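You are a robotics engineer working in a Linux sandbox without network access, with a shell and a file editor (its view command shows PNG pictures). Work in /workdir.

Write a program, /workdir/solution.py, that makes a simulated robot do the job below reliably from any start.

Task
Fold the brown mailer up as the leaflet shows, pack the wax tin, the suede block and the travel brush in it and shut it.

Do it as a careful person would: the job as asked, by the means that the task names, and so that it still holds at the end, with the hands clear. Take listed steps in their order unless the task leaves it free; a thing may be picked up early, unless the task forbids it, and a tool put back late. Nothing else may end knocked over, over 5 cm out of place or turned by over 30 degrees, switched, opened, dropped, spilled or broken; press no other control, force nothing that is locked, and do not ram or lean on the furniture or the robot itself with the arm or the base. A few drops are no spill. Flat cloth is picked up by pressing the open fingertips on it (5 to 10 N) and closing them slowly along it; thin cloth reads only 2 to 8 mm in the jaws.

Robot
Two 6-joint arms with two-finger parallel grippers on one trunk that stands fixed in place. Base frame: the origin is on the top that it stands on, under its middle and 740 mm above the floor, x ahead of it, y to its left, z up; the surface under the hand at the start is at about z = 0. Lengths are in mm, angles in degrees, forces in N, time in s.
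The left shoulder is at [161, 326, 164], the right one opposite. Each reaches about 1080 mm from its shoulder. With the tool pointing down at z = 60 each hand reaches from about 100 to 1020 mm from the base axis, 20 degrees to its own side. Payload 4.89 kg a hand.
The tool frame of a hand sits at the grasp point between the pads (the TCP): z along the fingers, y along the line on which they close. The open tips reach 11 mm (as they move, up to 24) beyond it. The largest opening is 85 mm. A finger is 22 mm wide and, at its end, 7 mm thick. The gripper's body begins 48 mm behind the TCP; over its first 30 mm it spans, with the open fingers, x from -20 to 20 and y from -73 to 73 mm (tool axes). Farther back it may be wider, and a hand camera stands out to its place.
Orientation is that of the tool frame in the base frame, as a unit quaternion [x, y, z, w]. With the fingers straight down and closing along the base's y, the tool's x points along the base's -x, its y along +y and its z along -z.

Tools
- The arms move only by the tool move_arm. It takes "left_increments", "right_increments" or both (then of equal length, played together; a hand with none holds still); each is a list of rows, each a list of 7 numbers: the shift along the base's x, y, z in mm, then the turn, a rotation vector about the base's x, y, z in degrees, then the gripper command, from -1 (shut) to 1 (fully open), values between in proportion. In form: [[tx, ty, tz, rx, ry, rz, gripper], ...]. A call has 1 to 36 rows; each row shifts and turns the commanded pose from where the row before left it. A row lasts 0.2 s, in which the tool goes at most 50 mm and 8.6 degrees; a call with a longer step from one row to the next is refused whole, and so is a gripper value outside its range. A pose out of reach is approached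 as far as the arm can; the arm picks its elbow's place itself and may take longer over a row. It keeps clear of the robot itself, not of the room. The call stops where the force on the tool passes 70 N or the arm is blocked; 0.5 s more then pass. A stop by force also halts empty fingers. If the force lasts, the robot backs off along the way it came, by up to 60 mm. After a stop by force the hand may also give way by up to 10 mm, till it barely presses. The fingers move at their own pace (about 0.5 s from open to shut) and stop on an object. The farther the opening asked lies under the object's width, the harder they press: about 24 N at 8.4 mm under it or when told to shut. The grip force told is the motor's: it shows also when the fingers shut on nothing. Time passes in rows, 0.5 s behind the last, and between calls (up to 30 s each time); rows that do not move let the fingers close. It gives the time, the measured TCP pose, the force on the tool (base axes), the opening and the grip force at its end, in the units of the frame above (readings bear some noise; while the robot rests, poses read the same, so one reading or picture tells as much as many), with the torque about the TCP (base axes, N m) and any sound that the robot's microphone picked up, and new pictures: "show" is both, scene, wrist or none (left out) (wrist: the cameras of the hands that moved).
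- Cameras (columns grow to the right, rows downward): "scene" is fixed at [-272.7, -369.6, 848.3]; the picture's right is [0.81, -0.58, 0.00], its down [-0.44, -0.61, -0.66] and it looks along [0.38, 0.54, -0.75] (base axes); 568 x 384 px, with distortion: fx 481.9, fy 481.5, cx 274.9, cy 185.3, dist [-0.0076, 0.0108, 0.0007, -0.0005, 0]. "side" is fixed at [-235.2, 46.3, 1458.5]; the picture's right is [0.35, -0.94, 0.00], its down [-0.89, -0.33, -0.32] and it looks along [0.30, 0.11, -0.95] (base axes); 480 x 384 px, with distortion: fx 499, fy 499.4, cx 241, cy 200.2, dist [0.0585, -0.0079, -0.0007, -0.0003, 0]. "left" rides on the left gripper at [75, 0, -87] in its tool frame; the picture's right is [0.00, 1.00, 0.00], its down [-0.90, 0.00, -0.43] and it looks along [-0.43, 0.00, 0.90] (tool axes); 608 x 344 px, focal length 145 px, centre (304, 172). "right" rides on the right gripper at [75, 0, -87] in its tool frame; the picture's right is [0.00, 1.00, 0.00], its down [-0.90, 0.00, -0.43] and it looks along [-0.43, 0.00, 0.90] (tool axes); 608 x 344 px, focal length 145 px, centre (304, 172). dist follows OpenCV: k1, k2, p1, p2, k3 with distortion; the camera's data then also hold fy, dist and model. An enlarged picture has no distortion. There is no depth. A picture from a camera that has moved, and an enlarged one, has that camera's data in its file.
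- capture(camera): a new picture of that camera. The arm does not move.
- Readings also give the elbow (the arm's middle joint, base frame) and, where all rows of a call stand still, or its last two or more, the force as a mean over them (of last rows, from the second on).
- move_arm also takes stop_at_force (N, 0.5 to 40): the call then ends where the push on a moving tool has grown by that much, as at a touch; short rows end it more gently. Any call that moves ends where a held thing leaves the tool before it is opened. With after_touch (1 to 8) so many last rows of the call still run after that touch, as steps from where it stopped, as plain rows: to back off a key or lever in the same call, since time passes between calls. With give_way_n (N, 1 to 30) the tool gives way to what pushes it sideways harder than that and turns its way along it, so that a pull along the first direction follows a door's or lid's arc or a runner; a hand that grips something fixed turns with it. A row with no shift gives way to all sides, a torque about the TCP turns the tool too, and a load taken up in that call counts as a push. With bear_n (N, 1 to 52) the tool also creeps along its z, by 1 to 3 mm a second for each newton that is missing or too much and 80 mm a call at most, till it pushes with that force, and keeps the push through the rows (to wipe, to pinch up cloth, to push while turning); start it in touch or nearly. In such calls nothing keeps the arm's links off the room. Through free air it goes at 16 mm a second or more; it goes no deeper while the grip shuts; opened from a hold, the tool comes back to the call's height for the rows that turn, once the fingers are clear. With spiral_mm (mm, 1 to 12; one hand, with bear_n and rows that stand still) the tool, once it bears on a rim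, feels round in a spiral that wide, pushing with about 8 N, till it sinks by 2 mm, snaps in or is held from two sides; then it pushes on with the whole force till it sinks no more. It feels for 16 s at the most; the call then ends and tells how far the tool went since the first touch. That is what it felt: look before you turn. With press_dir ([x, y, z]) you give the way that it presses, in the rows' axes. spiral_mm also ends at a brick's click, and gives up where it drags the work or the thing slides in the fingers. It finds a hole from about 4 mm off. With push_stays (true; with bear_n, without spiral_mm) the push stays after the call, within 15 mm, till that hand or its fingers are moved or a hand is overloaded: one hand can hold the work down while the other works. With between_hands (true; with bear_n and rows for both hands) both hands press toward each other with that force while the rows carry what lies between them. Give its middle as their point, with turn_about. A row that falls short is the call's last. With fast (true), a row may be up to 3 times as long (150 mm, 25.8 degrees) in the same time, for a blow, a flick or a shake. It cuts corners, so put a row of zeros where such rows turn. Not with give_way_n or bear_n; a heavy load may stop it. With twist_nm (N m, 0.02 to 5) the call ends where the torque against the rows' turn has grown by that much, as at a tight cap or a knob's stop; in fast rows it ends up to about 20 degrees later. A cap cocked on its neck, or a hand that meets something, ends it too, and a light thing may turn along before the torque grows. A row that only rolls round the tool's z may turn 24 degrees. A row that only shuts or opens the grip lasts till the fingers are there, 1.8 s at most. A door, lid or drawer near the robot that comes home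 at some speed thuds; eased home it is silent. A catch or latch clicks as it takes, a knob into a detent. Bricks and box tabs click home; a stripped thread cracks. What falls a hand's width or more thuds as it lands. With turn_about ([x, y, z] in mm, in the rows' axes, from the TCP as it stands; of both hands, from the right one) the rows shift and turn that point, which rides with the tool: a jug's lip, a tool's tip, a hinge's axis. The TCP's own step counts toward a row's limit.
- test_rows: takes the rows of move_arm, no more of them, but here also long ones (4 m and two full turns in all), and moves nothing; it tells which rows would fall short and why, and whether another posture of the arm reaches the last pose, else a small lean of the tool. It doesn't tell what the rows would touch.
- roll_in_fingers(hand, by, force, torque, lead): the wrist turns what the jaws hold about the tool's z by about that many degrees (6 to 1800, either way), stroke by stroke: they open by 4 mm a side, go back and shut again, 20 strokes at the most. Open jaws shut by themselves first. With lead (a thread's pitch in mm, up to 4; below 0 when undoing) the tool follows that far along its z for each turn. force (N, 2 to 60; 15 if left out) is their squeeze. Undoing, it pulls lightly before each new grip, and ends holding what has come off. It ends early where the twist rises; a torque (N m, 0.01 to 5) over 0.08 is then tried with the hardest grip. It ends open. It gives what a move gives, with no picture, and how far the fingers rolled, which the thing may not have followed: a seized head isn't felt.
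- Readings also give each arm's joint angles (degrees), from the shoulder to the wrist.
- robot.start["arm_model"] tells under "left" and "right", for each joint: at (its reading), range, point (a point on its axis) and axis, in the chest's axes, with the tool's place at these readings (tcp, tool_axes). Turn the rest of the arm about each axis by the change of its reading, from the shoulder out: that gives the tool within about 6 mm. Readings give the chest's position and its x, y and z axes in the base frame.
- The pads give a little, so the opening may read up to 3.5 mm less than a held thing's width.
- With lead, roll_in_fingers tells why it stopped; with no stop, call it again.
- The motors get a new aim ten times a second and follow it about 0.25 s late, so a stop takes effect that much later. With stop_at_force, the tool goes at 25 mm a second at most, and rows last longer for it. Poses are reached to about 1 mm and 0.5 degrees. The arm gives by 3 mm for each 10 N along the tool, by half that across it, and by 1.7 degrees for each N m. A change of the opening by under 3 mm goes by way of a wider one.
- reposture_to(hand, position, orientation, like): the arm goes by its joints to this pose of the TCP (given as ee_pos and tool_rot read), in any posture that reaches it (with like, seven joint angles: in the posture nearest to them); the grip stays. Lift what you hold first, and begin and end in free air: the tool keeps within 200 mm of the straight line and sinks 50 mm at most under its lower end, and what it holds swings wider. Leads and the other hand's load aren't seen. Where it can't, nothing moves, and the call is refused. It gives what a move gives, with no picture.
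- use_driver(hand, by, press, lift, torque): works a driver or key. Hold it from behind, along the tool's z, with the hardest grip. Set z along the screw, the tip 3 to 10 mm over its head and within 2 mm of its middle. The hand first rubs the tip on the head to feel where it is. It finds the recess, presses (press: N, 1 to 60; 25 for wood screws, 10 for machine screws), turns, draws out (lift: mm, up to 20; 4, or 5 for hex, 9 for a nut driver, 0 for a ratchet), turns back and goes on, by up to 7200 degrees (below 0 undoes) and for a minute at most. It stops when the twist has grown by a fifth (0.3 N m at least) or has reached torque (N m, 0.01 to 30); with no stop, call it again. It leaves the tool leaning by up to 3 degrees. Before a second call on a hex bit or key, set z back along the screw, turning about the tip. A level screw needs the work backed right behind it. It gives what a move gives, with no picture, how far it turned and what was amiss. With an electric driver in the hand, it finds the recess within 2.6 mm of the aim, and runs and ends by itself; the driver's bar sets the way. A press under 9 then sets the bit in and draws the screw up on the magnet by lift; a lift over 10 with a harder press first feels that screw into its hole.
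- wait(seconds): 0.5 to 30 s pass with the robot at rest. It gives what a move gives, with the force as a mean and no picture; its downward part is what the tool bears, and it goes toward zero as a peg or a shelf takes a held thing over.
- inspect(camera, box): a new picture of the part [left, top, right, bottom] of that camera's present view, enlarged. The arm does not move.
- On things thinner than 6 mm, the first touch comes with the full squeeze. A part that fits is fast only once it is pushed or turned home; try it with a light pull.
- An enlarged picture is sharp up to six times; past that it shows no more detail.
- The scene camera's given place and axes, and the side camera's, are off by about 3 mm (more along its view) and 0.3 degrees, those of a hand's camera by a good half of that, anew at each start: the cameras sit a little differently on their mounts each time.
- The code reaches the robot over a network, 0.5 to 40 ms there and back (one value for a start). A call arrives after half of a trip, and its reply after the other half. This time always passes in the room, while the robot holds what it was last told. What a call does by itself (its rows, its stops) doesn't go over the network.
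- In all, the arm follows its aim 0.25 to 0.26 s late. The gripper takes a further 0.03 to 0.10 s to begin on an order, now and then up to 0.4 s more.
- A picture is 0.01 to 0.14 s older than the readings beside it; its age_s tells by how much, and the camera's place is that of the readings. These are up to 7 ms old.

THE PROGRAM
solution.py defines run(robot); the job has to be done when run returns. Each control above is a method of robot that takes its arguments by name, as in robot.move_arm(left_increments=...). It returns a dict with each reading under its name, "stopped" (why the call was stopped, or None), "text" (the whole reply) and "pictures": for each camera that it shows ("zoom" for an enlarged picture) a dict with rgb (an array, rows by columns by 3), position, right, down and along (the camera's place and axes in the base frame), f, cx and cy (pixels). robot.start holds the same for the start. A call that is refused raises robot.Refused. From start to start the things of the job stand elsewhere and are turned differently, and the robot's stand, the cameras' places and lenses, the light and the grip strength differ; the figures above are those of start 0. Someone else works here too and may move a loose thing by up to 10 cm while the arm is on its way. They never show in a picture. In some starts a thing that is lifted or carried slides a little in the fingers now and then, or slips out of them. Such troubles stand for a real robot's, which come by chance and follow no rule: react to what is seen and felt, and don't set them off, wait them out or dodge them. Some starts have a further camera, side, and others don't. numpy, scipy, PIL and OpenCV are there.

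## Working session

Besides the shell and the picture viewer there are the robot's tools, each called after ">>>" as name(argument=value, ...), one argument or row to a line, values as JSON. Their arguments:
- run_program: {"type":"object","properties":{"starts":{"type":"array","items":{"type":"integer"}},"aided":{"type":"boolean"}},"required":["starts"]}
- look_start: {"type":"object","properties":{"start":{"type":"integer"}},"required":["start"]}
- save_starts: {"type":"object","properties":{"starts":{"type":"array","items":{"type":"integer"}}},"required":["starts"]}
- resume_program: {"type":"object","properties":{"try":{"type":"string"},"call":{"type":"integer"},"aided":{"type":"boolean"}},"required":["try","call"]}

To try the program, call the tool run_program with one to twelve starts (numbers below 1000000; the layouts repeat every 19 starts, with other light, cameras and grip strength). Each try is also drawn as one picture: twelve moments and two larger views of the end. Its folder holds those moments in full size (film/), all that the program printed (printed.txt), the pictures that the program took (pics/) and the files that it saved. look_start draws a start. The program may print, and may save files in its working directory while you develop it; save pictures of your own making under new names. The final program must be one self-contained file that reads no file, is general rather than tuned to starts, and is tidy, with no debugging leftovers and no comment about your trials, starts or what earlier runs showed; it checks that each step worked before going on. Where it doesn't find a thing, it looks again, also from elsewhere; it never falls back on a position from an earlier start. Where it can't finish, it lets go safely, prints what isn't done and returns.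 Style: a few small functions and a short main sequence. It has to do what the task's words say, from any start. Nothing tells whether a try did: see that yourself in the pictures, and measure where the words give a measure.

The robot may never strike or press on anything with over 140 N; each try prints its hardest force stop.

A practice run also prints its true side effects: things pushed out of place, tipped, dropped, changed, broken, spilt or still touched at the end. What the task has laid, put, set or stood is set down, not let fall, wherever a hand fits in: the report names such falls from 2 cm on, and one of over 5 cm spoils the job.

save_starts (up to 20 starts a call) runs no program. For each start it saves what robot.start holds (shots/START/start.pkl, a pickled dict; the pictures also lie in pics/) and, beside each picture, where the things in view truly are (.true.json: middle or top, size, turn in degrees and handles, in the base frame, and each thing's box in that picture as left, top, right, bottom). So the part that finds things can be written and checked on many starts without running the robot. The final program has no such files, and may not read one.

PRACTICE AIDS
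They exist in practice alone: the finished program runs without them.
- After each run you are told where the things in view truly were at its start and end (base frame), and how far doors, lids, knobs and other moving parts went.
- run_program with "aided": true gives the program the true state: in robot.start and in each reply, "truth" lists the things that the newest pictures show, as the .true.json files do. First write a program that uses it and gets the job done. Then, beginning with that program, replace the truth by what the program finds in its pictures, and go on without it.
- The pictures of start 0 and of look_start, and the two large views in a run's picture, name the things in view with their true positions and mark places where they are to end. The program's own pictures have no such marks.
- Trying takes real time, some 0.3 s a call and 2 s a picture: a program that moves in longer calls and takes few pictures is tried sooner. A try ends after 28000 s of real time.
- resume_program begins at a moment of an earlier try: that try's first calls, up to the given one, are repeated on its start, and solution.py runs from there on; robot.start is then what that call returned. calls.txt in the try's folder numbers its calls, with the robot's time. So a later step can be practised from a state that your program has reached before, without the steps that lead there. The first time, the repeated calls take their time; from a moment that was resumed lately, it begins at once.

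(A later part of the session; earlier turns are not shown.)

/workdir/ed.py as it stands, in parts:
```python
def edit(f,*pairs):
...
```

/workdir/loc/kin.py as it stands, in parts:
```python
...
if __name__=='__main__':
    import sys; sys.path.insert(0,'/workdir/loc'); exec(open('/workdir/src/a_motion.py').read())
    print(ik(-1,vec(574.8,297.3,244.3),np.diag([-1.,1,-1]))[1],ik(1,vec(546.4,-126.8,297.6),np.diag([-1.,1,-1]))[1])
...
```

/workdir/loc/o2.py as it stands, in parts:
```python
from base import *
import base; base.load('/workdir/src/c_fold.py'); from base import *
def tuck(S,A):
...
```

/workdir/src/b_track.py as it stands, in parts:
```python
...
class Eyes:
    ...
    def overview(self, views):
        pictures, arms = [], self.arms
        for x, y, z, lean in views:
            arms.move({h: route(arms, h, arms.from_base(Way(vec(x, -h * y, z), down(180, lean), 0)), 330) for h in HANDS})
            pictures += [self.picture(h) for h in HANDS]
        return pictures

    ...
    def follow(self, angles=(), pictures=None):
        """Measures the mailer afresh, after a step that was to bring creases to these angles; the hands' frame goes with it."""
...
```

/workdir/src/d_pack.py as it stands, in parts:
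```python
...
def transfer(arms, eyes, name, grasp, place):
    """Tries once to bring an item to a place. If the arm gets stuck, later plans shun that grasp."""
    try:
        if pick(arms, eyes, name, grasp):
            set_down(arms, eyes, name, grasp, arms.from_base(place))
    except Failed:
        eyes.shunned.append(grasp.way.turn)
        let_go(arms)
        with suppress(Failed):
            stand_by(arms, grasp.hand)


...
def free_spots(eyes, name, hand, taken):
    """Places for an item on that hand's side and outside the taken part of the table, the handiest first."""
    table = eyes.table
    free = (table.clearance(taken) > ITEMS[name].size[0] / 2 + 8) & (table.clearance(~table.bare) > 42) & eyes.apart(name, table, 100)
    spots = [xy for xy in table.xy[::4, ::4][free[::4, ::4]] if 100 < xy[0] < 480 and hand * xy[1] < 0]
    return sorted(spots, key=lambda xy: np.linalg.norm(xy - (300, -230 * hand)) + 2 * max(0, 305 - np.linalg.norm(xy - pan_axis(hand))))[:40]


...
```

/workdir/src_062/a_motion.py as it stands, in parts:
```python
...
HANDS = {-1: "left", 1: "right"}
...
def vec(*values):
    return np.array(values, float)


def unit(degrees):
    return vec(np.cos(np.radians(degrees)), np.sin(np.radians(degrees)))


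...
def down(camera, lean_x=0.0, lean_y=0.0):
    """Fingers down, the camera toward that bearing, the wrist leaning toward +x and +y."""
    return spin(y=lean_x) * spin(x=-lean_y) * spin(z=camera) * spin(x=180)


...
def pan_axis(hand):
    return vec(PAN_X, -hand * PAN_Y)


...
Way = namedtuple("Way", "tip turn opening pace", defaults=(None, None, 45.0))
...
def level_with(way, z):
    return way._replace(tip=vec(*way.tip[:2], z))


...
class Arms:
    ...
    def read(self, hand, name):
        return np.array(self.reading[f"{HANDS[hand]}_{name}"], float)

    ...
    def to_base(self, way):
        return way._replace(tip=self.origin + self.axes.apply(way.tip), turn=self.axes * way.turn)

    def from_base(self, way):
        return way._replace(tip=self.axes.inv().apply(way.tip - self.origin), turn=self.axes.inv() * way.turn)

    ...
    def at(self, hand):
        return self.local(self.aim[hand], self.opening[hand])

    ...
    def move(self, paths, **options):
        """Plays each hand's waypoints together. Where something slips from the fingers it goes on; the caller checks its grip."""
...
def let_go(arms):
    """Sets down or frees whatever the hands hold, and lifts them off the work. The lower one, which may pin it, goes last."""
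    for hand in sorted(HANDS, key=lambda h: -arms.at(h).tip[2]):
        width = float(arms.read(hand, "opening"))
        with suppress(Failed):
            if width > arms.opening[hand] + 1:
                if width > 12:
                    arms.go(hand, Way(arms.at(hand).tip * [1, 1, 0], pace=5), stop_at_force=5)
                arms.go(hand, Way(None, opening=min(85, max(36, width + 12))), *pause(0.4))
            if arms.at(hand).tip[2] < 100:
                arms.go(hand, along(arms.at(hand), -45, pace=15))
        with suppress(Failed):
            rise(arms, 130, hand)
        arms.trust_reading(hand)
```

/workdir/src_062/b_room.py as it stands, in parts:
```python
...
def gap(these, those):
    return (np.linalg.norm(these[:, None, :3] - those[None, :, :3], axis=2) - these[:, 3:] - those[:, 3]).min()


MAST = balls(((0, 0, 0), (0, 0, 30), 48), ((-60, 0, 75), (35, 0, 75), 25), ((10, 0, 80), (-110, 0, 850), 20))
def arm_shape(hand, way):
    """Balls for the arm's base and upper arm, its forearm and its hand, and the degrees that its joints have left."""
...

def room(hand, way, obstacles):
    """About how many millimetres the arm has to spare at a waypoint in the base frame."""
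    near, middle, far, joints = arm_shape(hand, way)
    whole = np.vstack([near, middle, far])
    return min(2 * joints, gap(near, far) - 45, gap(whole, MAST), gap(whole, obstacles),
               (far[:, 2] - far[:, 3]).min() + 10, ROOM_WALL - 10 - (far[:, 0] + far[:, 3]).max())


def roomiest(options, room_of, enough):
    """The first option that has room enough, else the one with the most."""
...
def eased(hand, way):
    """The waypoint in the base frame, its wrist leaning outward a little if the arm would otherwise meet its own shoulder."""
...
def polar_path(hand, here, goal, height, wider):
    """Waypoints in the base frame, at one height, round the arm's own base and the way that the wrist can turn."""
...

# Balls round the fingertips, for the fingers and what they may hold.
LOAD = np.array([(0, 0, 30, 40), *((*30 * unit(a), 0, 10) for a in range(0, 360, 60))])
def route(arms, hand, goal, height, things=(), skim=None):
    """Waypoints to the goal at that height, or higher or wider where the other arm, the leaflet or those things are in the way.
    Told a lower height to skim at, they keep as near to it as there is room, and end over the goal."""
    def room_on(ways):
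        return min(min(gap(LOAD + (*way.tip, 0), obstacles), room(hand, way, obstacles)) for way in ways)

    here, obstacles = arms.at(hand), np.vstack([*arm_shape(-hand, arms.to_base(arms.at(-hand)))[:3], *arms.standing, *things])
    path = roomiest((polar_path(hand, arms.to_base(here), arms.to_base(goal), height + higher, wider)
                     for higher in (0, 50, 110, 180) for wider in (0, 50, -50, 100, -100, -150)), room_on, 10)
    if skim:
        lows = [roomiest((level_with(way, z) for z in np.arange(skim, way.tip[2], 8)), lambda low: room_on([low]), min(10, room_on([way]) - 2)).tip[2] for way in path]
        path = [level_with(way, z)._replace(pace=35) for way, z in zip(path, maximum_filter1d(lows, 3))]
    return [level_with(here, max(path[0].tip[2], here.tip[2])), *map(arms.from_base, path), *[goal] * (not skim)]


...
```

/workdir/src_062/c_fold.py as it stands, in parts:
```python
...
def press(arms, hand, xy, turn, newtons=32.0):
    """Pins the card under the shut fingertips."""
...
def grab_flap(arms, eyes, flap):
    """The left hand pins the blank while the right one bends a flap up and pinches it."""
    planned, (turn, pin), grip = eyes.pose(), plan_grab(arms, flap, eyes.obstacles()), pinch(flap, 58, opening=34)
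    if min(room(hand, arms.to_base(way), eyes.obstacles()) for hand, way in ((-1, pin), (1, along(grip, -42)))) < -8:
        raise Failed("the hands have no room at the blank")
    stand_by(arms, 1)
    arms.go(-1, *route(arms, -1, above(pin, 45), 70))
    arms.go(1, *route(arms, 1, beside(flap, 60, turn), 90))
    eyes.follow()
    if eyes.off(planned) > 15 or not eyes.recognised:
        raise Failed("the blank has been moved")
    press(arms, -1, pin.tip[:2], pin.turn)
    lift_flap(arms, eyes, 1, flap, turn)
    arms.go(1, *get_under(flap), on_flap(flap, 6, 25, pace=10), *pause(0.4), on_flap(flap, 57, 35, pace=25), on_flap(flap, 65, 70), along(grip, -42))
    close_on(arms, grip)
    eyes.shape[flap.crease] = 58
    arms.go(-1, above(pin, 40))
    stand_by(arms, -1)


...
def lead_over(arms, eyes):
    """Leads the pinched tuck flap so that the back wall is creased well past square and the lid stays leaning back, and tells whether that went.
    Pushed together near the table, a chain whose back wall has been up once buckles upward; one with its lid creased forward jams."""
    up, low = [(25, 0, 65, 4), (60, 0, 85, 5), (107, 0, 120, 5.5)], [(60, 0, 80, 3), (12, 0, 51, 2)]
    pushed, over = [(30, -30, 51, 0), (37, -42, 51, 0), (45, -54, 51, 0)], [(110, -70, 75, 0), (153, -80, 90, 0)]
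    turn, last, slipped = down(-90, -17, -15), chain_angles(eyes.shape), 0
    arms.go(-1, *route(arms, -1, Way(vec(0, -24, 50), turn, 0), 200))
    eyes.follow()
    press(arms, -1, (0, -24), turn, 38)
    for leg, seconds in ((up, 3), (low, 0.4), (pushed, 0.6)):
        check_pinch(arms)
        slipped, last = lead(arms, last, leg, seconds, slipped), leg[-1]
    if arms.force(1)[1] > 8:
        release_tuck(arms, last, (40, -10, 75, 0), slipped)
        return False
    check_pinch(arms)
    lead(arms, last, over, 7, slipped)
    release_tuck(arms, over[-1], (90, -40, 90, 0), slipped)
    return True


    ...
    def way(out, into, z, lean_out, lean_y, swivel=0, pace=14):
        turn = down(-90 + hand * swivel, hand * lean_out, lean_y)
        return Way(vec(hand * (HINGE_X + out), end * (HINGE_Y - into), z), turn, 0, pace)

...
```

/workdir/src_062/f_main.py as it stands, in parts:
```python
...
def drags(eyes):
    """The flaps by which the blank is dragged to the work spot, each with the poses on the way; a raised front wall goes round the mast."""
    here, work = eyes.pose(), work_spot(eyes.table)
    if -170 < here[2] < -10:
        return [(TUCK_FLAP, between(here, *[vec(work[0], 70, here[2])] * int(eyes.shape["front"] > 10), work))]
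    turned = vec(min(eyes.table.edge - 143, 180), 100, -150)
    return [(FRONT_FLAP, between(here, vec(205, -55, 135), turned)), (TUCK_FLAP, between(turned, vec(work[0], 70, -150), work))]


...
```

```bash
cd /workdir && cp -r src src_064 && cat > /tmp/e1.py <<'EOF'
from ed import edit
edit('a_motion.py',
('''        width = float(arms.read(hand, "opening"))
        with suppress(Failed):
            if width > arms.opening[hand] + 1:
''','''        width = float(arms.read(hand, "opening"))
        holding = width > arms.opening[hand] + 1
        with suppress(Failed):
            if holding:
'''),
('''            if arms.at(hand).tip[2] < 100:
''','''            if holding or arms.at(hand).tip[2] < 100:
'''))
edit('b_room.py',
('''def room(hand, way, obstacles):
    """About how many millimetres the arm has to spare at a waypoint in the base frame."""
    near, middle, far, joints = arm_shape(hand, way)
    whole = np.vstack([near, middle, far])
    return min(2 * joints, gap(near, far) - 45, gap(whole, MAST), gap(whole, obstacles),
''','''def shoulder_room(near, far, tip):
    """The robot keeps a hand, fingertips included, well off its own shoulder."""
    return gap(near, np.vstack([far, (*tip, 8)])) - 45


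def room(hand, way, obstacles):
    """About how many millimetres the arm has to spare at a waypoint in the base frame."""
    near, middle, far, joints = arm_shape(hand, way)
    whole = np.vstack([near, middle, far])
    return min(2 * joints, shoulder_room(near, far, way.tip), gap(whole, MAST), gap(whole, obstacles),
'''),
('''# Balls round the fingertips,''','''def in_the_open(hand, way, height):
    """The waypoint in the base frame, shifted aside if the arm's shoulder or the mast stands between it and that height."""
    def spare(*ways):
        shapes = [(arm_shape(hand, eased(hand, way)), way.tip) for way in ways]
        return min(min(shoulder_room(near, far, tip), gap(far, MAST) + 5) for (near, _, far, _), tip in shapes)

    def room_by(foot):
        with suppress(Failed):
            return spare(way._replace(tip=(way.tip + foot.tip) / 2), *(level_with(foot, z) for z in np.linspace(way.tip[2], max(height, way.tip[2]), 7)))
        return -np.inf

    feet = (way._replace(tip=way.tip + (*aside * unit(angle), 0)) for aside in (0, 30, 60, 90, 130) for angle in range(0, 360, 30 if aside else 360))
    return roomiest(feet, room_by, min(0, spare(way) - 0.5))


# Balls round the fingertips,'''),
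('''    here, obstacles = arms.at(hand), np.vstack([*arm_shape(-hand, arms.to_base(arms.at(-hand)))[:3], *arms.standing, *things])
    path = roomiest((polar_path(hand, arms.to_base(here), arms.to_base(goal), height + higher, wider)
                     for higher in (0, 50, 110, 180) for wider in (0, 50, -50, 100, -100, -150)), room_on, 10)
    if skim:
        lows = [roomiest((level_with(way, z) for z in np.arange(skim, way.tip[2], 8)), lambda low: room_on([low]), min(10, room_on([way]) - 2)).tip[2] for way in path]
        path = [level_with(way, z)._replace(pace=35) for way, z in zip(path, maximum_filter1d(lows, 3))]
    return [level_with(here, max(path[0].tip[2], here.tip[2])), *map(arms.from_base, path), *[goal] * (not skim)]
''','''    here, goal = arms.to_base(arms.at(hand)), arms.to_base(goal)
    obstacles = np.vstack([*arm_shape(-hand, arms.to_base(arms.at(-hand)))[:3], *arms.standing, *things])
    start, end = (way if skim else in_the_open(hand, way, height) for way in (here, goal))
    path = roomiest((polar_path(hand, start, end, height + higher, wider) for higher in (0, 50, 110, 180) for wider in (0, 50, -50, 100, -100, -150)), room_on, 10)
    if skim:
        lows = [roomiest((level_with(way, z) for z in np.arange(skim, way.tip[2], 8)), lambda low: room_on([low]), min(10, room_on([way]) - 2)).tip[2] for way in path]
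        path = [level_with(way, z)._replace(pace=35) for way, z in zip(path, maximum_filter1d(lows, 3))]
    ways = [start] * (start is not here) + [level_with(start, max(path[0].tip[2], here.tip[2])), *path] + [end] * (end is not goal) + [goal] * (not skim)
    return [arms.from_base(way) for way in ways]
'''),
('''    feet = (way._replace(tip=way.tip + (*aside * unit(angle), 0)) for aside in (0, 30, 60, 90, 130) for angle in range(0, 360, 30 if aside else 360))
    return roomiest(feet, room_by, min(0, spare(way) - 0.5))
''','''    feet = [way._replace(tip=way.tip + (*aside * unit(angle), 0)) for aside in (30, 60, 90, 130) for angle in range(0, 360, 30)]
    return roomiest([way, *feet], room_by, min(0, spare(way) - 0.5))
'''))
edit('b_track.py',
('''            arms.move({h: route(arms, h, arms.from_base(Way(vec(x, -h * y, z), down(180, lean), 0)), 330) for h in HANDS})
''','''            with suppress(Failed):
                arms.move({h: route(arms, h, arms.from_base(Way(vec(x, -h * y, z), down(180, lean), 0)), 330) for h in HANDS})
'''))
edit('c_fold.py',
('''    eyes.follow()
    press(arms, -1, (0, -24), turn, 38)
''','''    press(arms, -1, (0, -24), turn, 38)
'''))
edit('d_pack.py',
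('''if 100 < xy[0] < 480 and hand * xy[1] < 0]''','''if 100 < xy[0] < 480 and hand * xy[1] < 0 and np.linalg.norm(xy - pan_axis(hand)) > 190]'''))
edit('f_main.py',
('''int(eyes.shape["front"] > 10), work))]''','''int(eyes.shape["front"] > 10 and abs(here[2] + 90) > 20), work))]'''))
EOF
PYTHONPATH=. python3 /tmp/e1.py; cat exp/dbg.py; cat vis/dry.py; cat exp/inject.py; cat vis/rp.py; cat b.sh lg.sh
```

```text
# ---- practice logging only ----
import pickle, sys, time as _time, traceback
np.set_printoptions(precision=1, suppress=True, linewidth=200)
NM={'front wall':'front','back wall':'back','lid':'lid','tuck flap':'tuck'}
for _s in('left','right'): NM.update({f'{_s} front ear':f'{_s} front ear',f'{_s} back ear':f'{_s} back ear',f'{_s} lid wing':f'{_s} wing',f'{_s} outer wall':f'{_s} wall',f'{_s} wall top':f'{_s} rim',f'{_s} inner wall':f'{_s} inner'})
def short(k): return k if ' ' not in k else k[0].upper()+''.join(w[0] for w in k.split()[1:])+('g' if 'wing' in k else '')
class D: T={}; n=0; t=0.; rec=[]; calls=0; fresh={}; arms=None; eyes=None
def log(*a):
    with open('log.txt','a') as f: print(f'{D.t:.0f}',*a,file=f)
def keep(**k):
    with open('rec.pk','ab') as f: pickle.dump(k,f)
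def things(r):
    t=r.get('truth') or []
    if isinstance(t,dict): t=t.get('things',t)
    return {x['name']:x for x in t}
def caller(skip=('move','go','<dictcomp>','<listcomp>','<genexpr>','<lambda>','move_arm','rise','picture','capture')):
    f=sys._getframe(2); out=[]
    while f and len(out)<2:
        if f.f_code.co_name not in skip and not f.f_code.co_name.startswith('_'): out.append(f'{f.f_code.co_name}:{f.f_lineno}' if not out else f.f_code.co_name)
        f=f.f_back
    return '<'.join(out)
def true_shape(T,last):
    s=dict(last); P={NM[n[13:]]:t for n,t in T.items() if 'now' in t and n[13:] in NM}
    for n,t in P.items(): s[n]=t['now']
    ys=[];cs=[]
    for n,t in P.items():
        if n in('front','back','lid','tuck') or n.endswith(('wall','rim','inner')): ys.append((bearing(t['axis'])-bearing(PANELS[n][2])-s['yaw']+180)%360-180+s['yaw'])
    if ys: s['yaw']=np.mean(ys)
    for n,t in P.items():
        if PANELS[n][0]=='floor': cs.append(np.array(t['pivot'][:2])-spin(z=s['yaw']).apply([*PANELS[n][1],0])[:2])
    if 'brown mailer' in T: cs.append(T['brown mailer']['centre'][:2])
    if cs: s['x'],s['y']=np.mean(cs,0)
    return s,P,bool(cs)
class Proxy:
    def __init__(s,r): s.r=r; s.start=r.start; s.Refused=r.Refused
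    def capture(s,camera):
        r=s.r.capture(camera=camera); D.n+=1; D.calls+=1; D.t=r.get('time',D.t); p=r['pictures'][camera]; p['n']=D.n=D.calls; p['cam']=camera; p['truth']=things(r); return r
    def move_arm(s,**kw):
        r=s.r.move_arm(**kw); D.t=r['time']; D.calls+=1; A=D.arms; o=f'  c{D.calls} {caller()}'
        for h,nm in HANDS.items():
            F=A.axes.inv().apply(r[nm+'_ft_force']); op=r[nm+'_opening']; mv=nm+'_increments' in kw
            if mv:
                tip=A.local((np.array(r[nm+'_ee_pos']),Rotation.from_quat(r[nm+'_tool_rot'])),np.clip(op,0,85)).tip; e=tip-A.at(h).tip
                o+=f' {nm[0].upper()}{tip.round().astype(int)}'+(f' e{e}' if np.linalg.norm(e)>3 else '')
            if np.linalg.norm(F)>2.5: o+=f' {nm[0]}F{F.round().astype(int)}'
            if mv and 1<op<84: o+=f' o{op:.1f}'
        if r['stopped']: o+=' STOP '+str(r['stopped'])[:170]
        for line in r['text'].split('\n'):
            if not line.startswith(('left_','right_','chest','time','left joints','right joints','stopped','stops so far','head pan','hardest press')) and line.strip(): o+=' ~'+line[:170]
        log(re.sub(r'\[ +','[',re.sub(r'(?<=\S)  +',' ',o))); return r
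def _patch():
    ai,ei,fo,cl,se,fi,fa,si=Arms.__init__,Eyes.__init__,Eyes.follow,Eyes.close_look,Eyes.search,fitted,Failed.__init__,spot_item
    pic=Eyes.picture
    def _ai(s,r): D.arms=s; ai(s,r)
    def _ei(s,a): D.eyes=s; ei(s,a); log('mount',s.mount)
    def _pic(s,h): p=pic(s,h); D.rec=(D.rec+[p])[-8:]; return p
    def slim(ps): return [{k:v for k,v in p.items() if k in('n','cam','truth','position','right','down','along','f','cx','cy')} for p in ps]
    def merged(ps):
        T={}
        for p in ps: T.update(p.get('truth',{}))
        return T
    def _fi(g,d,ps): r=fi(g,d,ps); D.fit.append(f'{(np.abs(r[1])<2.5).sum()}/{len(r[1])}'); return r
    def _fo(s,angles=(),pictures=None):
        before=dict(s.shape); D.fit=[]; t=_time.process_time(); r=fo(s,angles,pictures); t=_time.process_time()-t; ps=pictures or D.rec[-2:]; T=merged(ps); ts,P,has=true_shape(T,r)
        o=f"SEE {caller()} p{ps[0]['n']} [{r['x']:.0f} {r['y']:.0f} {r['yaw']:.0f}] {'>'.join(D.fit)} {t:.1f}s"
        if has: o+=f" err{vec(*spin(z=-r['yaw']).apply([r['x']-ts['x'],r['y']-ts['y'],0])[:2],r['yaw']-ts['yaw'])}"
        for k in CREASES:
            if k in dict(angles) or (k in P and max(abs(r[k]-ts[k]),abs(s.shape[k]-ts[k]))>8): o+=f" {short(k)}={r[k]:.0f}"+(f"({ts[k]:.0f})" if k in P else '')
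        log(o); keep(kind='follow',who=caller(),before=before,angles=dict(angles),pics=slim(ps),seen=dict(r),t=D.t); return r
    def _si(*a,**k): r=si(*a,**k); D.sc.append(r[0]); return r
    def off(name,pose,T):
        if name not in T or pose is None: return ''
        t=T[name]; c=t.get('centre') or t.get('top'); return f" err{vec(*(pose[:2]-c[:2]),0 if name=='wax tin' else wrap(pose[2]-t['yaw'],180))} z{c[2]:.0f}"+(f" tilt{t['tilt']}" if t.get('tilt',0)>3 else '')
    def _cl(s,name,p,near,reach=130,base=0.):
        D.sc=[]; r=cl(s,name,p,near); log(f"LOOK {caller()} p{p['n']} {name} {r} sc{np.round(D.sc,2).tolist()}{off(name,r,p['truth'])}")
        keep(kind='close',name=name,pics=slim([p]),near=near,reach=reach,base=base,got=r,items=dict(s.items),t=D.t); return r
    def _se(s,name,pictures=None):
        D.sc=[]
        try: se(s,name,pictures)
        finally: log(f"SEARCH {caller()} p{D.n} {name} {s.items.get(name)} sc{np.round(D.sc,2).tolist()}{off(name,s.items.get(name),merged(pictures or D.rec[-4:]))}")
    def _fa(s,*a): fa(s,*a); log('FAILED',caller(),*a)
    D.sc=[]; D.fit=[]
    Arms.__init__,Eyes.__init__,Eyes.follow,Eyes.close_look,Eyes.search,Eyes.picture,Failed.__init__=_ai,_ei,_fo,_cl,_se,_pic,_fa
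    globals().update(fitted=_fi,spot_item=_si)
_patch()
_run=run
def run(robot):
    try: _run(Proxy(robot))
    except Exception: log('CRASH',traceback.format_exc()); print('CRASH',traceback.format_exc()[-300:])
    log('END cpu',round(_time.process_time()))
# kinematic dry run with perfect sight: clearances along every row
from common import *
import common,inspect,collections
NO=balls(((2000,0,0),(2000,0,10),1))
TUNED='fold_front_wall hold_floor sweep_ear right_walls lift_side roll_side catch_edge grip_side fold_wing swing_lid back_up crease_tuck tuck_in shut_lid square_up'.split()
class Fake:
    Refused=KeyError
    def __init__(s,k):
        s.L=LAY[str(k)]; st=pickle.load(open(f'/workdir/shots/{k}/start.pkl','rb')); s.start=st; s.P={h:[np.array(st[n+'_ee_pos']),Rotation.from_quat(st[n+'_tool_rot']),85.] for h,n in HANDS.items()}
        s.worst={}; s.why={}; s.t=0; s.held={-1:0,1:0}; s.leaf=NO; s.calls=0; s.zs=[]
        if s.L['leaf'] or s.L['box'][2]<0:
            l=s.L['leaf'] or {2:(455,335,-79),13:(465,385,-86),17:(470,350,-90)}[k]; s.l=l
            s.leaf=np.array([(*placed(np.array([[u,-96+z*.45]]),*l)[0],z,4) for u in range(-210,211,30) for z in range(5,266,26)])
        else: s.l=None
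    def move_arm(s,**kw):
        fs=[f.function for f in inspect.stack(0)]; fn=next(f for f in fs[1:] if f not in('move','go','press','bear','rise','push_till_click','stand_by','<dictcomp>'))+('.sb' if 'stand_by' in fs else ''); s.calls+=1
        n=len(next(v for k,v in kw.items() if 'incr' in k)); assert n<=36
        for i in range(n):
            for h,nm in HANDS.items():
                if nm+'_increments' in kw:
                    r=np.array(kw[nm+'_increments'][i]); assert np.linalg.norm(r[:3])<=50 and np.linalg.norm(r[3:6])<=8.6; p=s.P[h]; s.P[h]=[p[0]+r[:3],spin(*r[3:6])*p[1],(r[6]+1)*42.5]
            s.t+=.2
            if fn=='set_down' and max(s.P[h][2] for h,nm in HANDS.items() if nm+'_increments' in kw)<1: h=1 if 'right_increments' in kw else -1; s.zs.append(s.P[h][0][2]-24)
            if not CHECK or fn.split('.')[0] in CHECK:
                W={h:Way(p[0]+p[1].apply([0,0,tip_reach(p[2])]),p[1]) for h,p in s.P.items()}; S={h:arm_shape(h,w) for h,w in W.items()}; B={h:np.vstack(S[h][:3]) for h in S}
                v={'arms':gap(B[1],B[-1])}
                for h,nm in HANDS.items():
                    if nm+'_increments' in kw: v.update({nm[0]+'joint':2*S[h][3],nm[0]+'self':gap(S[h][0],S[h][2])-45,nm[0]+'mast':gap(B[h],MAST),nm[0]+'leaf':gap(S[h][2],s.leaf)})
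                for k,x in v.items():
                    if x<s.worst.get((fn,k),99) and not(k=='arms' and fn in TUNED): s.worst[fn,k]=x; s.why[fn,k]=f"({'+'.join(a[0] for a in kw if 'incr' in a)} c{s.calls} {i}/{n} L{W[-1].tip.round().astype(int)} R{W[1].tip.round().astype(int)})" if k=='arms' else ''
        s.t+=.5; r={'stopped':None,'text':'click','time':s.t}
        for h,nm in HANDS.items():
            p=s.P[h]; tipz=(p[0]+p[1].apply([0,0,tip_reach(p[2])]))[2]
            o=26. if fn in('pick','set_down','lower') and p[2]<1 else 2. if fn in('grab_flap','drag','grab_flap.sb','close_on','fold_back_wall','turn_blank','lead') and p[2]<1 else p[2]
            r.update({nm+'_finger_force':20*(o>p[2]),nm+'_ee_pos':p[0],nm+'_tool_rot':p[1].as_quat(),nm+'_opening':o,nm+'_ft_force':[0,0,max(0,3*(3-tipz))]})
        return r
CHECK=None if len(sys.argv)<3 else sys.argv[2].split(',')
class Perfect(Eyes):
    recognised=True
    def __init__(s,arms): s.arms=arms; s.items={}; s.shunned=[]
    def picture(s,h): return None
    def survey(s):
        R=s.arms.robot; s.overview(VIEWS[0]); s.shape=flat(*R.L['box']); s.follow(); s.items={n:vec(*R.L[k]) for n,k in zip(ITEMS,('tin','block','brush'))}; s.items['wax tin'][2]=0
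        k=R.k; edge={11:320,14:320,15:320,16:275}.get(k,675); T=s.table=Table.__new__(Table); Area.__init__(T,(-200,-800),(760,800),5); T.edge=edge
        T.top=(T.xy[...,0]<edge)&(T.xy[...,1]<{8:550,11:600,16:555}.get(k,690))&(T.xy[...,1]>-700); T.tall=T.marked([placed(oblong(420,193),*R.l)] if R.l else [])>0; T.bare=T.top&~T.tall&(T.distance(pan_axis(1))>70)&(T.distance(pan_axis(-1))>70)
        rim=T.xy[T.tall&(T.clearance(~T.tall)<40)][::60]; s.arms.standing=T.standing=[(x+LEAFLET_SLOPE*z,y, z, 15) for x,y in rim for z in (20, 75, 130, 185, 240)]
    def follow(s,angles=(),pictures=None):
        if inspect.stack(0)[1].function=='lift_flap':
            s.flip=not getattr(s,'flip',False)
            if s.flip and s.shape[next(iter(angles))]<12: return s.shape
            s.flip=False
        s.shape.update(angles); s.arms.set_frame(*s.pose()); return s.shape
    def close_look(s,name,p,near,reach=0,base=0):
        if base>0: return None
        if inspect.stack(0)[2].function=='pick': s.g=inspect.stack(0)[2].frame.f_locals['grasp']; return s.items[name]
        yaw=s.items[name][2]+bearing(s.arms.measured(s.g.hand)[1].apply([0,1,0]))-bearing(s.g.way.turn.apply([0,1,0]))
        s.out.append(f"{name.split()[1]}{s.g.lean}/{grasp_room(s.g,s.obstacles(name)):.0f}"+('' if np.linalg.norm(near[:2]-s.pose()[:2])<60 else f">{near[0]:.0f},{near[1]:.0f}")); return vec(*near[:2],0 if name=='wax tin' else yaw)
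def one(k):
    R=Fake(k); R.k=k; Perfect.out=[]; common.Eyes=Perfect; t=time.time(); common.print=lambda *a:Perfect.out.append('' if 'folded' in a[0] else str(a)); run(R)
    return f"{k} z{np.histogram(R.zs,[0,35,60,90,100,140,400])[0]} t{R.t:.0f} c{time.time()-t:.0f} "+' '.join(Perfect.out)+' ! '+' '.join(f'{f}:{w}={v:.0f}{R.why[f,w]}' for (f,w),v in R.worst.items() if v<0)
if __name__=='__main__':
    from multiprocessing import Pool
    for o in Pool(2).imap(one,range(19) if sys.argv[1]=='all' else map(int,sys.argv[1].split(','))): print(o)

import os
START=int(os.getcwd().split('start')[-1])
# (leg's last wall angle, rows played before the fake stop)
PLAN={435:(107,13),454:(107,21),473:(12,7),436:(45,4),455:(153,4),474:(153,9)}[START]
class I: armed=False; done=False
_lead=lead
def lead(arms,start,leg,seconds,slipped=0):
    I.armed=(leg[-1][0]==PLAN[0] and not I.done)
    return _lead(arms,start,leg,seconds,slipped)
_mv=Proxy.move_arm
def _move(s,**kw):
    if I.armed:
        I.armed=False; I.done=True; log('INJECT rows',len(kw['right_increments']))
        r=dict(_mv(s,right_increments=kw['right_increments'][:PLAN[1]])); r['stopped']=f'stopped in row {PLAN[1]}: injected'; return r
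    return _mv(s,**kw)
Proxy.move_arm=_move
def fold_tray(arms,eyes):
    fold(arms, eyes, fold_back_wall, to={"back": 81, "lid": -38}, within=14, also={"tuck": 40, **both("back ear", -12)}, tries=4)
    raise GivenUp('exp')
from common import *
from fp import load
def world(run,shape,items,poses=None):
    fs=[f for f in sorted(glob.glob(f'/workdir/runs/{run}/pics/*.png')) if '/000_' not in f]
    ps=[load(f) for f in fs[:4]]; cast={p['cam']:colour_cast(p) for p in ps[:2]}; ps=[tinted(p,cast[p['cam']]) for p in ps]
    T=Table(ps,flat(*spot_blank(ps)[1])); a=Arms.__new__(Arms); a.origin,a.axes,a.standing=vec(0,0,0),spin(),T.standing; a.opening={-1:0,1:0}; a.aim={}
    for h in HANDS: put(a,h,standing_by(a,h))
    e=Eyes.__new__(Eyes); e.arms,e.items,e.shunned,e.shape,e.table=a,{n:vec(*p) for n,p in zip(ITEMS,items)},[],shape,T
    return a,e
def put(a,h,w): a.aim[h]=(w.tip-w.turn.apply([0,0,tip_reach(w.opening or 0)]),w.turn); a.opening[h]=w.opening or 0
def tray(x,y,yaw): return {**flat(x,y,yaw),**UPRIGHT,'lid':-36,'tuck':40,**side_angles(1),**side_angles(-1),**both('front ear',90),**both('back ear',90)}
def parts(h,w):
    near,mid,far,j=arm_shape(h,w); jaws,f=w.turn.apply([[0,(w.opening or 0)/2+8,0],[0,0,60]]); tips=balls(*((w.tip+s*jaws,w.tip+s*jaws-f,8) for s in(-1,1)))
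    return f'z{w.tip[2]:.0f}: j{2*j:.0f} self{gap(near,far)-45:.0f} tips{gap(near,tips):.0f} mid{gap(mid,tips):.0f} mast{gap(np.vstack([far,tips]),MAST):.0f}'
def desc(w): return f"tip{w.tip} cam{bearing(w.turn.apply([1,0,0])):.0f} wrist{bearing(-w.turn.apply([0,0,1])):.0f} lean{np.degrees(np.arccos(-w.turn.apply([0,0,1])[2].clip(-1,1))):.0f}"
if __name__=='__main__':
    a,e=world('064_start623',{**flat(234,-16,-90),'front':49,'back':9,'lid':-5,'tuck':46},[(243,319,0),(264,-401,39),(240,440,0)])
    g,w=setting_aside(e,'wax tin',footprint(e.table,[flat(*p) for _,ps in drags(e) for p in ps],35)); print('623',e.table.edge,desc(w),grasp_room(g._replace(way=w),e.obstacles('wax tin')))
    for z in (10,86,128,190,280): print(parts(-1,level_with(w,z)._replace(opening=59)))
    a,e=world('064_start624',tray(232,-31,-92),[(218,-45,0),(265,-47,89),(82,291.5,171.5)])
    g,w=packing(e,'travel brush'); print('624',e.table.edge,desc(g.way),grasp_room(g,e.obstacles('travel brush')),desc(w))
    for z in (10,70,128,190,280): print(parts(-1,level_with(g.way,z)._replace(opening=85)))
    for lean in (0,-20,20,-32,32,-42,42,-50,50): s,g=best_grasp(e,'travel brush',e.items['travel brush'],lean,[True]); print(lean,round(s),desc(g.way))
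    a,e=world('064_start605',tray(233,-22,-89),[(220,-41,0),(200.4,-680.6,45.5),(199,443,138)])
    g,w=packing(e,'suede block'); print('605',desc(g.way),desc(w)); put(a,1,above(g.way,SKIM))
    obs=np.vstack([*arm_shape(-1,a.at(-1))[:3],*a.standing,*e.obstacles('suede block')])
    for higher in (0,50,110,180):
        for wider in (0,-100,-150):
            P=polar_path(1,a.at(1),w,90+higher,wider); print(higher,wider,np.array([min(gap(LOAD+(*p.tip,0),obs),room(1,p,obs),99) for p in P]).round().astype(int))
#!/bin/bash
cd /workdir; cat src/[a-y]_*.py exp/dbg.py "$@" > solution.py; python3 -m py_compile solution.py
#!/bin/bash
# lg.sh RUN [grep pattern] [width]
cat /workdir/runs/$1*/log.txt | sed -E 's/ ~hardest press.*//; s/:[0-9]+</</; s/ [0-9.]+s / /; s/ \(the readings.*//; s/; the commanded pose.*//; s/: the force on the tool changed by as much as was asked/ touch/; s/STOP stopped in/STOP/' | grep -E "${2:-^[0-9]+ [A-Z]|STOP|~}" | cut -c1-${3:-170}
```

```bash
cd /workdir && cat src/b_see.py src/e_close.py; sed -n 1,40p src/b_spot.py
```

```text
# ---- The mailer's model, and fitting it to pictures ----

def both_halves(*outline):
    return [*outline, *((-x, y) for x, y in outline[::-1])]


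def blank_panels():
    """Each panel's parent, a point and the direction of its crease, and its outline on the flat blank."""
    ear = [(83.5, 51.5), (125, 51.5), (128.5, 55), (128.5, 93), (103, 107.5), (83.5, 109)]
    wing = [(77.5, 112.5), (90, 116), (100, 121), (110, 128), (120, 138), (131.5, 152), (131.5, 181.5), (77.5, 200)]
    corner = [vec(52, 239.5) + 22 * unit(a) for a in range(0, 91, 15)]
    notch = [vec(0, -110) + 10.5 * unit(a) for a in (0, 30, 60)]
    panels = {"floor": (None, (0, 0), (1, 0), both_halves((85.8, -48.7), (85.8, 48.7))),
              "front": ("floor", (0, -48.7), (-1, 0), both_halves((83.5, -48.7), (83.5, -110), *notch, (0, -99.5))),
              "back": ("floor", (0, 48.7), (1, 0), both_halves((83.5, 48.7), (83.5, 110.4))),
              "lid": ("back", (0, 110.4), (1, 0), both_halves((77.5, 110.4), (77.5, 205.3))),
              "tuck": ("lid", (0, 205.3), (1, 0), both_halves((74, 205.3), *corner))}
    for hand, side in HANDS.items():
        for name, parent, outline in (("front ear", "front", np.multiply(ear, (1, -1))), ("back ear", "back", ear), ("wing", "lid", wing),
                                      ("wall", "floor", [(85.8, -49), (147.8, -49), (147.8, 49), (85.8, 49)]),
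                                      ("rim", f"{side} wall", [(147.8, -47), (152.3, -47), (152.3, 47), (147.8, 47)]),
                                      ("inner", f"{side} rim", [(152.3, -46.5), (213.3, -43.3), (213.3, 43.3), (152.3, 46.5)])):
            panels[f"{side} {name}"] = (parent, (hand * outline[0][0], 0), (0, -hand), np.multiply(outline, (hand, 1)))
    return panels


PANELS = blank_panels()
CREASES = list(PANELS)[1:]


def edge_pairs(outline):
    """Points every few millimetres round an outline, each followed by one a little farther on."""
    points = []
    for a, b in zip(np.array(outline), np.roll(outline, -1, 0)):
        count = int(np.linalg.norm(b - a) / 6)
        points += [a + (b - a) * (k + 0.5 + step) / count for k in range(count) for step in (0, 0.1)]
    return points


CORNERS = [np.array([(*p, 0, 1) for p in panel[3]]) for panel in PANELS.values()]
EDGES = [np.array([(*p, 0, 1) for p in edge_pairs(panel[3])]) for panel in PANELS.values()]


def folded(shape, points):
    """Each panel's points in the base frame, for a shape that gives x, y, yaw and the creases' angles."""
    frames = {}
    for name, (parent, point, axis, _) in PANELS.items():
        frame = np.eye(4)
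        if parent:
            frame[:3, :3] = cv2.Rodrigues(np.radians(shape[name]) * vec(*axis, 0))[0]
            frame[:3, 3] = vec(*point, 0) - frame[:3, :2] @ point
        else:
            frame[:3, :3], frame[:3, 3] = cv2.Rodrigues(np.radians([0, 0, shape["yaw"]]))[0], (shape["x"], shape["y"], CARD / 2)
        frames[name] = frames.get(parent, np.eye(4)) @ frame
    return [p @ frame[:3].T for p, frame in zip(points, frames.values())]


def flat(x, y, yaw):
    return {"x": x, "y": y, "yaw": yaw, **dict.fromkeys(CREASES, 0.0)}


def camera_axes(picture):
    return np.array([picture["right"], picture["down"], picture["along"]])


def in_view(picture, points):
    return (points - picture["position"]) @ camera_axes(picture).T


def pixels(picture, seen):
    return seen[..., :2] / np.maximum(seen[..., 2:], 1) * picture["f"] + (picture["cx"] - 0.5, picture["cy"] - 0.5)


def sample(image, where):
    return cv2.remap(image, where.astype(np.float32), None, cv2.INTER_LINEAR, borderValue=0)


def ramp(values, low, high):
    return np.clip((values - low) / (high - low), 0, 1).astype(np.float32)


# Edges of the open gripper in its own camera's view, in the tool frame: two ends, and a step toward the background.
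GRIPPER_EDGES = (((-10.4, 42.6, 5), (-10.4, 42.6, -25), (0, -0.9, 0)), ((11.6, 43.6, 8.1), (11.6, 48, 8.1), (0, 0, 0.9)),
                 ((12.6, 8, -49.4), (12.6, 12, -49.4), (0, 0, 0.45)))


def mount_error(picture, place, turn):
    """How far a hand's camera sits off its given place, along its own axes, from where it sees the dark gripper."""
    errors = np.mgrid[-4:4:25j, -4:4:25j, -7:7:43j].reshape(3, -1).T
    green, contrast = cv2.GaussianBlur(picture["rgb"][..., 1].astype(np.float32), (0, 0), 0.8), 0
    for side in (-1, 1):
        points = np.vstack([(np.linspace(a, b, 5) + np.multiply(step, side)) * (1, y, 1) for a, b, step in GRIPPER_EDGES for y in (-1, 1)])
        contrast += side * sample(green, pixels(picture, in_view(picture, place + turn.apply(points)) - errors[:, None])).sum(axis=1)
    return errors[np.argmax(contrast - (errors ** 2).sum(axis=1))]


TABLE_TINT = (-18, 17)


def tints(picture):
    """How warm, how yellow and how bright each pixel is. The first two are ratios of the channels, which shade hardly changes."""
    r, g, b = 100 * np.log(cv2.GaussianBlur(picture["rgb"].astype(np.float32), (0, 0), 0.8) + 8).transpose(2, 0, 1)
    return np.dstack([r - g, g - b, g])


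def colour_cast(picture):
    """How far a camera's tints are off, judged by the green table top between the arms."""
    top = sample(tints(picture), pixels(picture, in_view(picture, np.mgrid[0:260:5, -340:340:5, :1][..., 0].T)))
    return np.float32([*np.median(top[(top[..., 0] < -4) & (top[..., 2] > 410)], axis=0)[:2] - TABLE_TINT, 0])


def tinted(picture, cast):
    """Adds colour maps to a picture."""
    warm, yellow, g = (tints(picture) - cast).transpose(2, 0, 1)
    brown = np.clip((yellow + 0.5 * warm - 24) / 12, -1, 1)
    card = brown * np.where(brown > 0, ramp(yellow, 14, 24), np.maximum(ramp(-warm, 2, 8) * ramp(g, 350, 390), ramp(g, 460, 485)))
    green = -warm * ramp(yellow + 0.4 * warm, -2, 4) * ramp(g, 385, 400)
    table = ramp(green / np.median(np.append(green[green > 6], 20)), 0.3, 0.5)
    return {**picture, "card": card, "table": table, "thing": 1 - table, "red": ramp(warm - yellow, 8, 35),
            "blue": ramp(-yellow, 15, 40), "orange": ramp(warm + yellow + (g + warm - 480) / 5, 35, 95), "light": (g + warm) / 100}


def silhouette(picture, outlines):
    mask = np.zeros(picture["rgb"].shape[:2], np.uint8)
    for outline in outlines:
        seen, kept = in_view(picture, outline), []
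        for a, b in zip(seen, np.roll(seen, -1, 0)):
            kept += [a] * int(a[2] > 8) + [a + (b - a) * (8 - a[2]) / (b[2] - a[2] + 1e-9)] * int((a[2] > 8) != (b[2] > 8))
        if kept:
            cv2.fillPoly(mask, [np.int32(8 * pixels(picture, np.array(kept)))], 1, shift=3)
    return mask


def agreement(shape, pictures):
    """Card pixels under a shape speak for it. Others speak more strongly against it, as other things are brown too."""
    outlines = folded(shape, CORNERS)
    covered = np.concatenate([p["card"][silhouette(p, outlines) > 0] for p in pictures])
    return float(np.minimum(covered, 3 * covered).sum())


def edge_errors(picture, shape, points, reach):
    """How many mm the card's outline lies off the model's, at the points where that shows; and how each change moves them."""
    seen, mask = in_view(picture, points), silhouette(picture, folded(shape, CORNERS))
    place, scale = pixels(picture, seen[:, ::2]), seen[0, ::2, 2] / picture["f"]
    normal = (pixels(picture, seen[0, 1::2]) - place[0]) @ [[0, 1], [-1, 0]]
    normal /= np.linalg.norm(normal, axis=1, keepdims=True) + 1e-9
    inside = sample(mask, place[0, :, None] + normal[:, None] * vec(-2.5, 2.5)[:, None]).astype(int) @ (1, -1)
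    normal *= inside[:, None]
    steps = np.arange(-reach - 4, reach + 5)
    profile = sample(picture["card"], place[0, :, None] + normal[:, None] * steps[:, None])
    smooth = cv2.blur(profile, (3, 1))
    clear = np.minimum(smooth[:, 1:-7], -smooth[:, 7:-1])
    best = np.argmax(clear - 0.3 * (steps[4:-4] / reach) ** 2, axis=1)
    window = np.take_along_axis(profile, best[:, None] + np.arange(9), axis=1)
    offset = best - reach - 4.5 + ramp(window, -0.3, 0.3).sum(axis=1)
    good = (clear.max(axis=1) > 0.4) & (seen[0, ::2, 2] > 25)
    moves = np.einsum("pni,ni->np", place[1:] - place[0], normal)
    return (offset * scale - CARD / 2)[good], (moves * scale[:, None])[good]


def fitted(guess, doubts, pictures):
    """The shape near the guess whose outline best meets the pictures; doubts tells what may be off, and how far."""
    shape, spread = dict(guess), vec(*doubts.values())
    for reach, near in ((30, 12), (20, 8), (14, 5), (10, 3), (8, 2), (6, 1.5), (6, 1.5)):
        points = np.array([np.vstack(folded(s, EDGES)) for s in (shape, *({**shape, k: shape[k] + 0.1} for k in doubts))])
        errors, moves = map(np.concatenate, zip(*(edge_errors(p, shape, points, reach) for p in pictures)))
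        moves, strayed, step = 10 * moves, vec(*(shape[k] - guess[k] for k in doubts)), np.zeros(len(doubts))
        for _ in range(4):
            weighted = moves.T / (1 + ((errors - moves @ step) / near) ** 2) ** 2 / (2 * near) ** 2
            step = np.linalg.solve(weighted @ moves + np.diag(spread ** -2), weighted @ errors - strayed / spread ** 2)
        shape.update({k: shape[k] + change for k, change in zip(doubts, step)})
    return shape, errors


def bent_onto(shape, before, angles, pictures):
    """Bends creases that were to get these angles till the shape covers the card best; the angles have the benefit of the doubt."""
    def score(shape):
        sunk = -np.vstack(folded(shape, CORNERS))[:, 2].min()
        overbent = sum(max(0, shape[k] - max(0, before[k], angles[k]) - 8) for k in angles)
        return agreement(shape, pictures) - 3 * sum(abs(shape[k] - angles[k]) for k in angles) - 100 * (max(0, sunk - 5) + overbent)

    def bent(shape, crease, by, undone):
        return {**shape, crease: shape[crease] + by, **{k: shape[k] - by * undone for k in angles if PANELS[k][0] == crease}}

    starts = [{k: before[k] + part * (angles[k] - before[k]) for k in angles} for part in np.linspace(1, 0, 5)]
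    shape = max(({**shape, **start} for start in (*starts, dict.fromkeys(angles, 0))), key=score)
    for k, angle in angles.items():
        shape = max(({**shape, k: value} for value in {shape[k], *np.linspace(before[k], angle, 5), 0, angle / 3, -angle / 2}), key=score)
    for step in (16, 8, 8, 4):
        for k in angles:
            carries = any(PANELS[other][0] == k for other in angles)
            shape = max([shape, *(bent(shape, k, by, undone) for by in (-step, step) for undone in {0, carries})], key=score)
    return shape


def shifted_onto(shape, pictures):
    """Slides and turns a shape till it covers the card in the pictures best."""
    for step in (40, 40, 25, 25, 15, 15, 8, 8, 4):
        for key, size in (("x", step), ("y", step), ("yaw", step / 4)):
            shape = max(({**shape, key: shape[key] + way * size} for way in (0, -1, 1)), key=lambda s: agreement(s, pictures))
    return shape


# ---- Shutting the lid ----

def grip_side(arms, hand):
    """Takes the double side wall between the jaws, which also squares the box to the hand."""
    turn = down(-90, 0, -15)
    arms.go(hand, Way(vec(hand * 130, -30, 130), down(-90), 36), Way(vec(hand * RIM_X, -30, 100), turn))
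    arms.trust_reading(hand)
    arms.go(hand, Way(vec(hand * RIM_X, -14, 40), turn, pace=20), Way(None, opening=0), *pause(0.4))


def fold_wing(arms, eyes, hand):
    """Pushes a lid wing forward from behind, sweeps it over, and pinches it flat on the lid."""
    def way(x, y, z, opening, swivel, pace=14, lean=36, tilt=14):
        turn = spin(x=-tilt) * spin(z=hand * swivel) * down(outward(hand), hand * lean)
        return Way(vec(hand * x, y, z) + turn.apply([0, -hand * opening / 2, 0]), turn, opening, pace)

    slope = min(44, eyes.shape["back"] + eyes.shape["lid"])
    y, z = vec(HINGE_Y, 0) + WALL * unit(eyes.shape["back"]) + 72.5 * unit(slope) + 21.5 * unit(slope - 90)
    arms.go(hand, way(165, 30, 150, 0, 0, 45, 20, 0))
    grip_side(arms, -hand)
    arms.go(hand, way(165, 50, 135, 0, 0, 45, 20, 0), way(165, y + 2, z + 4, 0, 0, 45, 25, 0), way(118, y, z, 0, 0, 30, 36, 5), *pause(0.4))
    arms.go(hand, way(118, 90, 104, 10, 0), way(116, 46, 110, 50, 20), *pause(0.4), way(106, 27, 112, 54, 35), way(88, 19, 113, 54, 35),
            way(66, 23, 113, 54, 35), way(56, 42, 112, 56, 32), *pause(0.4))
    arms.go(hand, way(54, 54, 110, 30, 15, 6, 42), way(56, 60, 108, 2, 0, 4, 42), *pause(1))
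    arms.go(hand, way(56, 42, 112, 60, 20, 8), way(95, 36, 125, 70, 20), way(150, 30, 160, 50, 0, 40, 20, 0))
    arms.move({hand: [lookout(hand)], -hand: [Way(None, opening=30), *pause(0.6), along(arms.at(-hand), -60, opening=30), Way(vec(-160 * hand, -20, 170)), lookout(-hand)]})


def lid_point(rise, tuck, distance):
    """Side view of a point past the tuck's crease, with the lid open by rise."""
    return vec(HINGE_Y + 4, WALL + 1) + LID * unit(180 - rise) + distance * unit(180 - rise + tuck)


def swing_lid(arms, eyes):
    """The left hand pushes the lid over the box; the right one holds the side wall until the wing comes."""
    def way(rise, pace=16):
        return Way(vec(0, *lid_point(rise, 46, 22) + 9 * unit(120 - rise)), down(-90), 0, pace)

    grip_side(arms, 1)
    arms.go(-1, Way(vec(-60, 60, 235), down(-90), 0), Way(vec(0, 150, 215)), way(146, 30), *pause(0.4), *(way(rise) for rise in (130, 115, 100, 88)))
    arms.go(1, Way(None, opening=30), Way(vec(RIM_X, -40, 85)), Way(vec(170, -20, 110)))
    arms.go(-1, *(way(rise) for rise in (75, 60, 45, 30, 14)), *pause(1.4), way(30), way(50), way(65), Way(vec(-60, -60, 215)), lookout(-1))


def back_up(arms):
    """Stands the right fingers behind the top of the back wall."""
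    turn = down(0, 16, 38)
    arms.go(1, Way(vec(arms.at(1).tip[0], 100, 110), turn, 0), Way(vec(0, 100, 75)), Way(vec(0, 75, 48)))
    arms.trust_reading(1)
    arms.go(1, Way(vec(-4, HINGE_Y + 9, 48), turn, pace=5))


def finger_edge(y, z, lean, pace=10, higher=39):
    """The waypoint that brings the back of the shut fingers to y and z, so far above their tips: by default at their step."""
    turn = down(-90, 0, lean)
    return Way(vec(0, y, z) + turn.apply([FINGER, 0, higher]), turn, 0, pace)


def crease_tuck(arms, eyes):
    """Catches the tuck flap's edge in the step above the fingertips, and bends it well past square."""
    if arms.at(1).tip[2] > 60:
        back_up(arms)
        eyes.follow()
    arms.go(-1, finger_edge(-100, 225, 5, 45), finger_edge(-100, 168, 5, 30), *pause(0.4), finger_edge(-56, 168, 5), finger_edge(-53, 150, 5),
            *pause(0.4), finger_edge(-46, 118, 5), finger_edge(-31, 106, 0), *pause(3.4))
    arms.go(-1, finger_edge(-60, 112, 0), finger_edge(-95, 125, 0, 16), finger_edge(-95, 245, 0, 45), lookout(-1))


def tuck_in(arms):
    """Drags the tuck flap back by its face and down behind the front wall, through the thumb notch."""
    face = lambda rise, tuck, lean, pace=10: finger_edge(*lid_point(rise, tuck, 33), lean, pace, 0)
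    arms.go(-1, finger_edge(-95, 215, 0, 45), face(80, 58, -8, 30))
    arms.trust_reading(-1)
    arms.go(-1, face(60, 64, -8), face(50, 72, -8), face(46, 84, -8), *pause(0.4), face(46, 100, -8), face(44, 114, -2), *pause(0.4),
            face(34, 114, 4), face(25, 108, 8), finger_edge(-33, 103, 12, 6), finger_edge(-35, 102, 18, 3))


def shut_lid(arms, eyes):
    """The left hand leads the tuck flap in; the right one takes the lid over from it and presses it home.
    The left one ends before the box, where its camera would see a flap that has stayed outside."""
    top = lambda y, z, pace: Way(vec(25, y, z), down(0, 16, 38), 0, pace)
    if arms.at(1).tip[2] > 60:
        back_up(arms)
    tuck_in(arms)
    arms.go(1, Way(arms.at(1).tip + [0, 5, 0], pace=2), top(64, 85, 15), top(12, 104, 20), top(10, 90, 6), top(10, 84, 3))
    arms.go(-1, finger_edge(-50, 106, 18, 6), finger_edge(-85, 125, 0, 20))
    arms.go(1, top(4, 76, 4), top(-10, 68, 4), *pause(8))
    resisted = arms.force(1)[2] > 12
    arms.go(1, top(-10, 76, 2), top(20, 110, 30))
    arms.move({1: [above(arms.at(1), 50), lookout(1)], -1: [Way(vec(-30, -90, 150))]})
    if resisted:
        raise GivenUp("something in the box keeps the lid from going down")


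def square_up(arms, eyes):
    """Presses the shut lid level and nudges the front wall upright against it."""
    front = lambda y, z, pace: Way(vec(-12, y, z), down(-90), 0, pace)
    back_up(arms)
    arms.go(-1, front(-34, 84, 45))
    arms.trust_reading(-1)
    arms.go(-1, front(-34, WALL + 0.5, 4), stop_at_force=15)
    arms.go(-1, *pause(1), front(-34, 85, 10), front(-85, 85, 45), front(-85, 44, 25), front(-60, 44, 5), *pause(4), front(-80, 44, 10), front(-80, 150, 45))
    arms.go(1, Way(vec(0, 80, 60), pace=10), Way(vec(60, 100, 150)))
    arms.move({h: [lookout(h)] for h in HANDS})


# ---- Finding things on the table ----

def oblong(length, width, middle=0.0):
    return np.array(both_halves((length / 2, -width / 2), (length / 2, width / 2))) + (middle, 0)


def disc(radius):
    return np.array([radius * unit(a) for a in range(0, 360, 15)])


# A mark on an item: its colour map, its outlines on the top, how far it runs down the sides,
# the contrast that other things reach too, and by how much the mark usually exceeds that.
Mark = namedtuple("Mark", "colour outlines depth stray usual")
# An item, with its place in the box, whether it lies across the box there, and the lean of the hand that packs it.
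Item = namedtuple("Item", "size outline marks place across lean")
BLOCK_ENDS = [oblong(13, 27, x) for x in (-22.5, 22.5)]
ITEMS = {
    "wax tin": Item((52, 52, 17), disc(26), [Mark("red", [disc(26)], 8, 0, 0.25), Mark("light", [disc(20)], 0, 0, 0.6)], (19, -13), False, 0),
    "suede block": Item((58, 27, 16), oblong(58, 27), [Mark("blue", [oblong(32, 27)], 16, 0, 0.4), Mark("light", BLOCK_ENDS, 0, 0, 0.3)], (16, 30.5), False, -10),
    "travel brush": Item((80, 28, 22), oblong(80, 28), [Mark("orange", [oblong(80, 28)], 14, 0.18, 0.45)], (-32, 3.5), True, 0),
}


class Area:
    """A rectangle of the table, cut into square cells."""

    def __init__(self, low, high, cell):
        self.cell = cell
        self.xy = np.dstack(np.meshgrid(np.arange(low[0], high[0], cell), np.arange(low[1], high[1], cell)))

    def seen(self, picture, colour, z):
        """One of a picture's colour maps as it would look from straight above, for things at that height."""
        return sample(picture[colour], pixels(picture, in_view(picture, np.insert(self.xy, 2, z, axis=2))))

    def distance(self, point):
        return np.linalg.norm(self.xy - point[:2], axis=2)

    def clearance(self, mask):
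```

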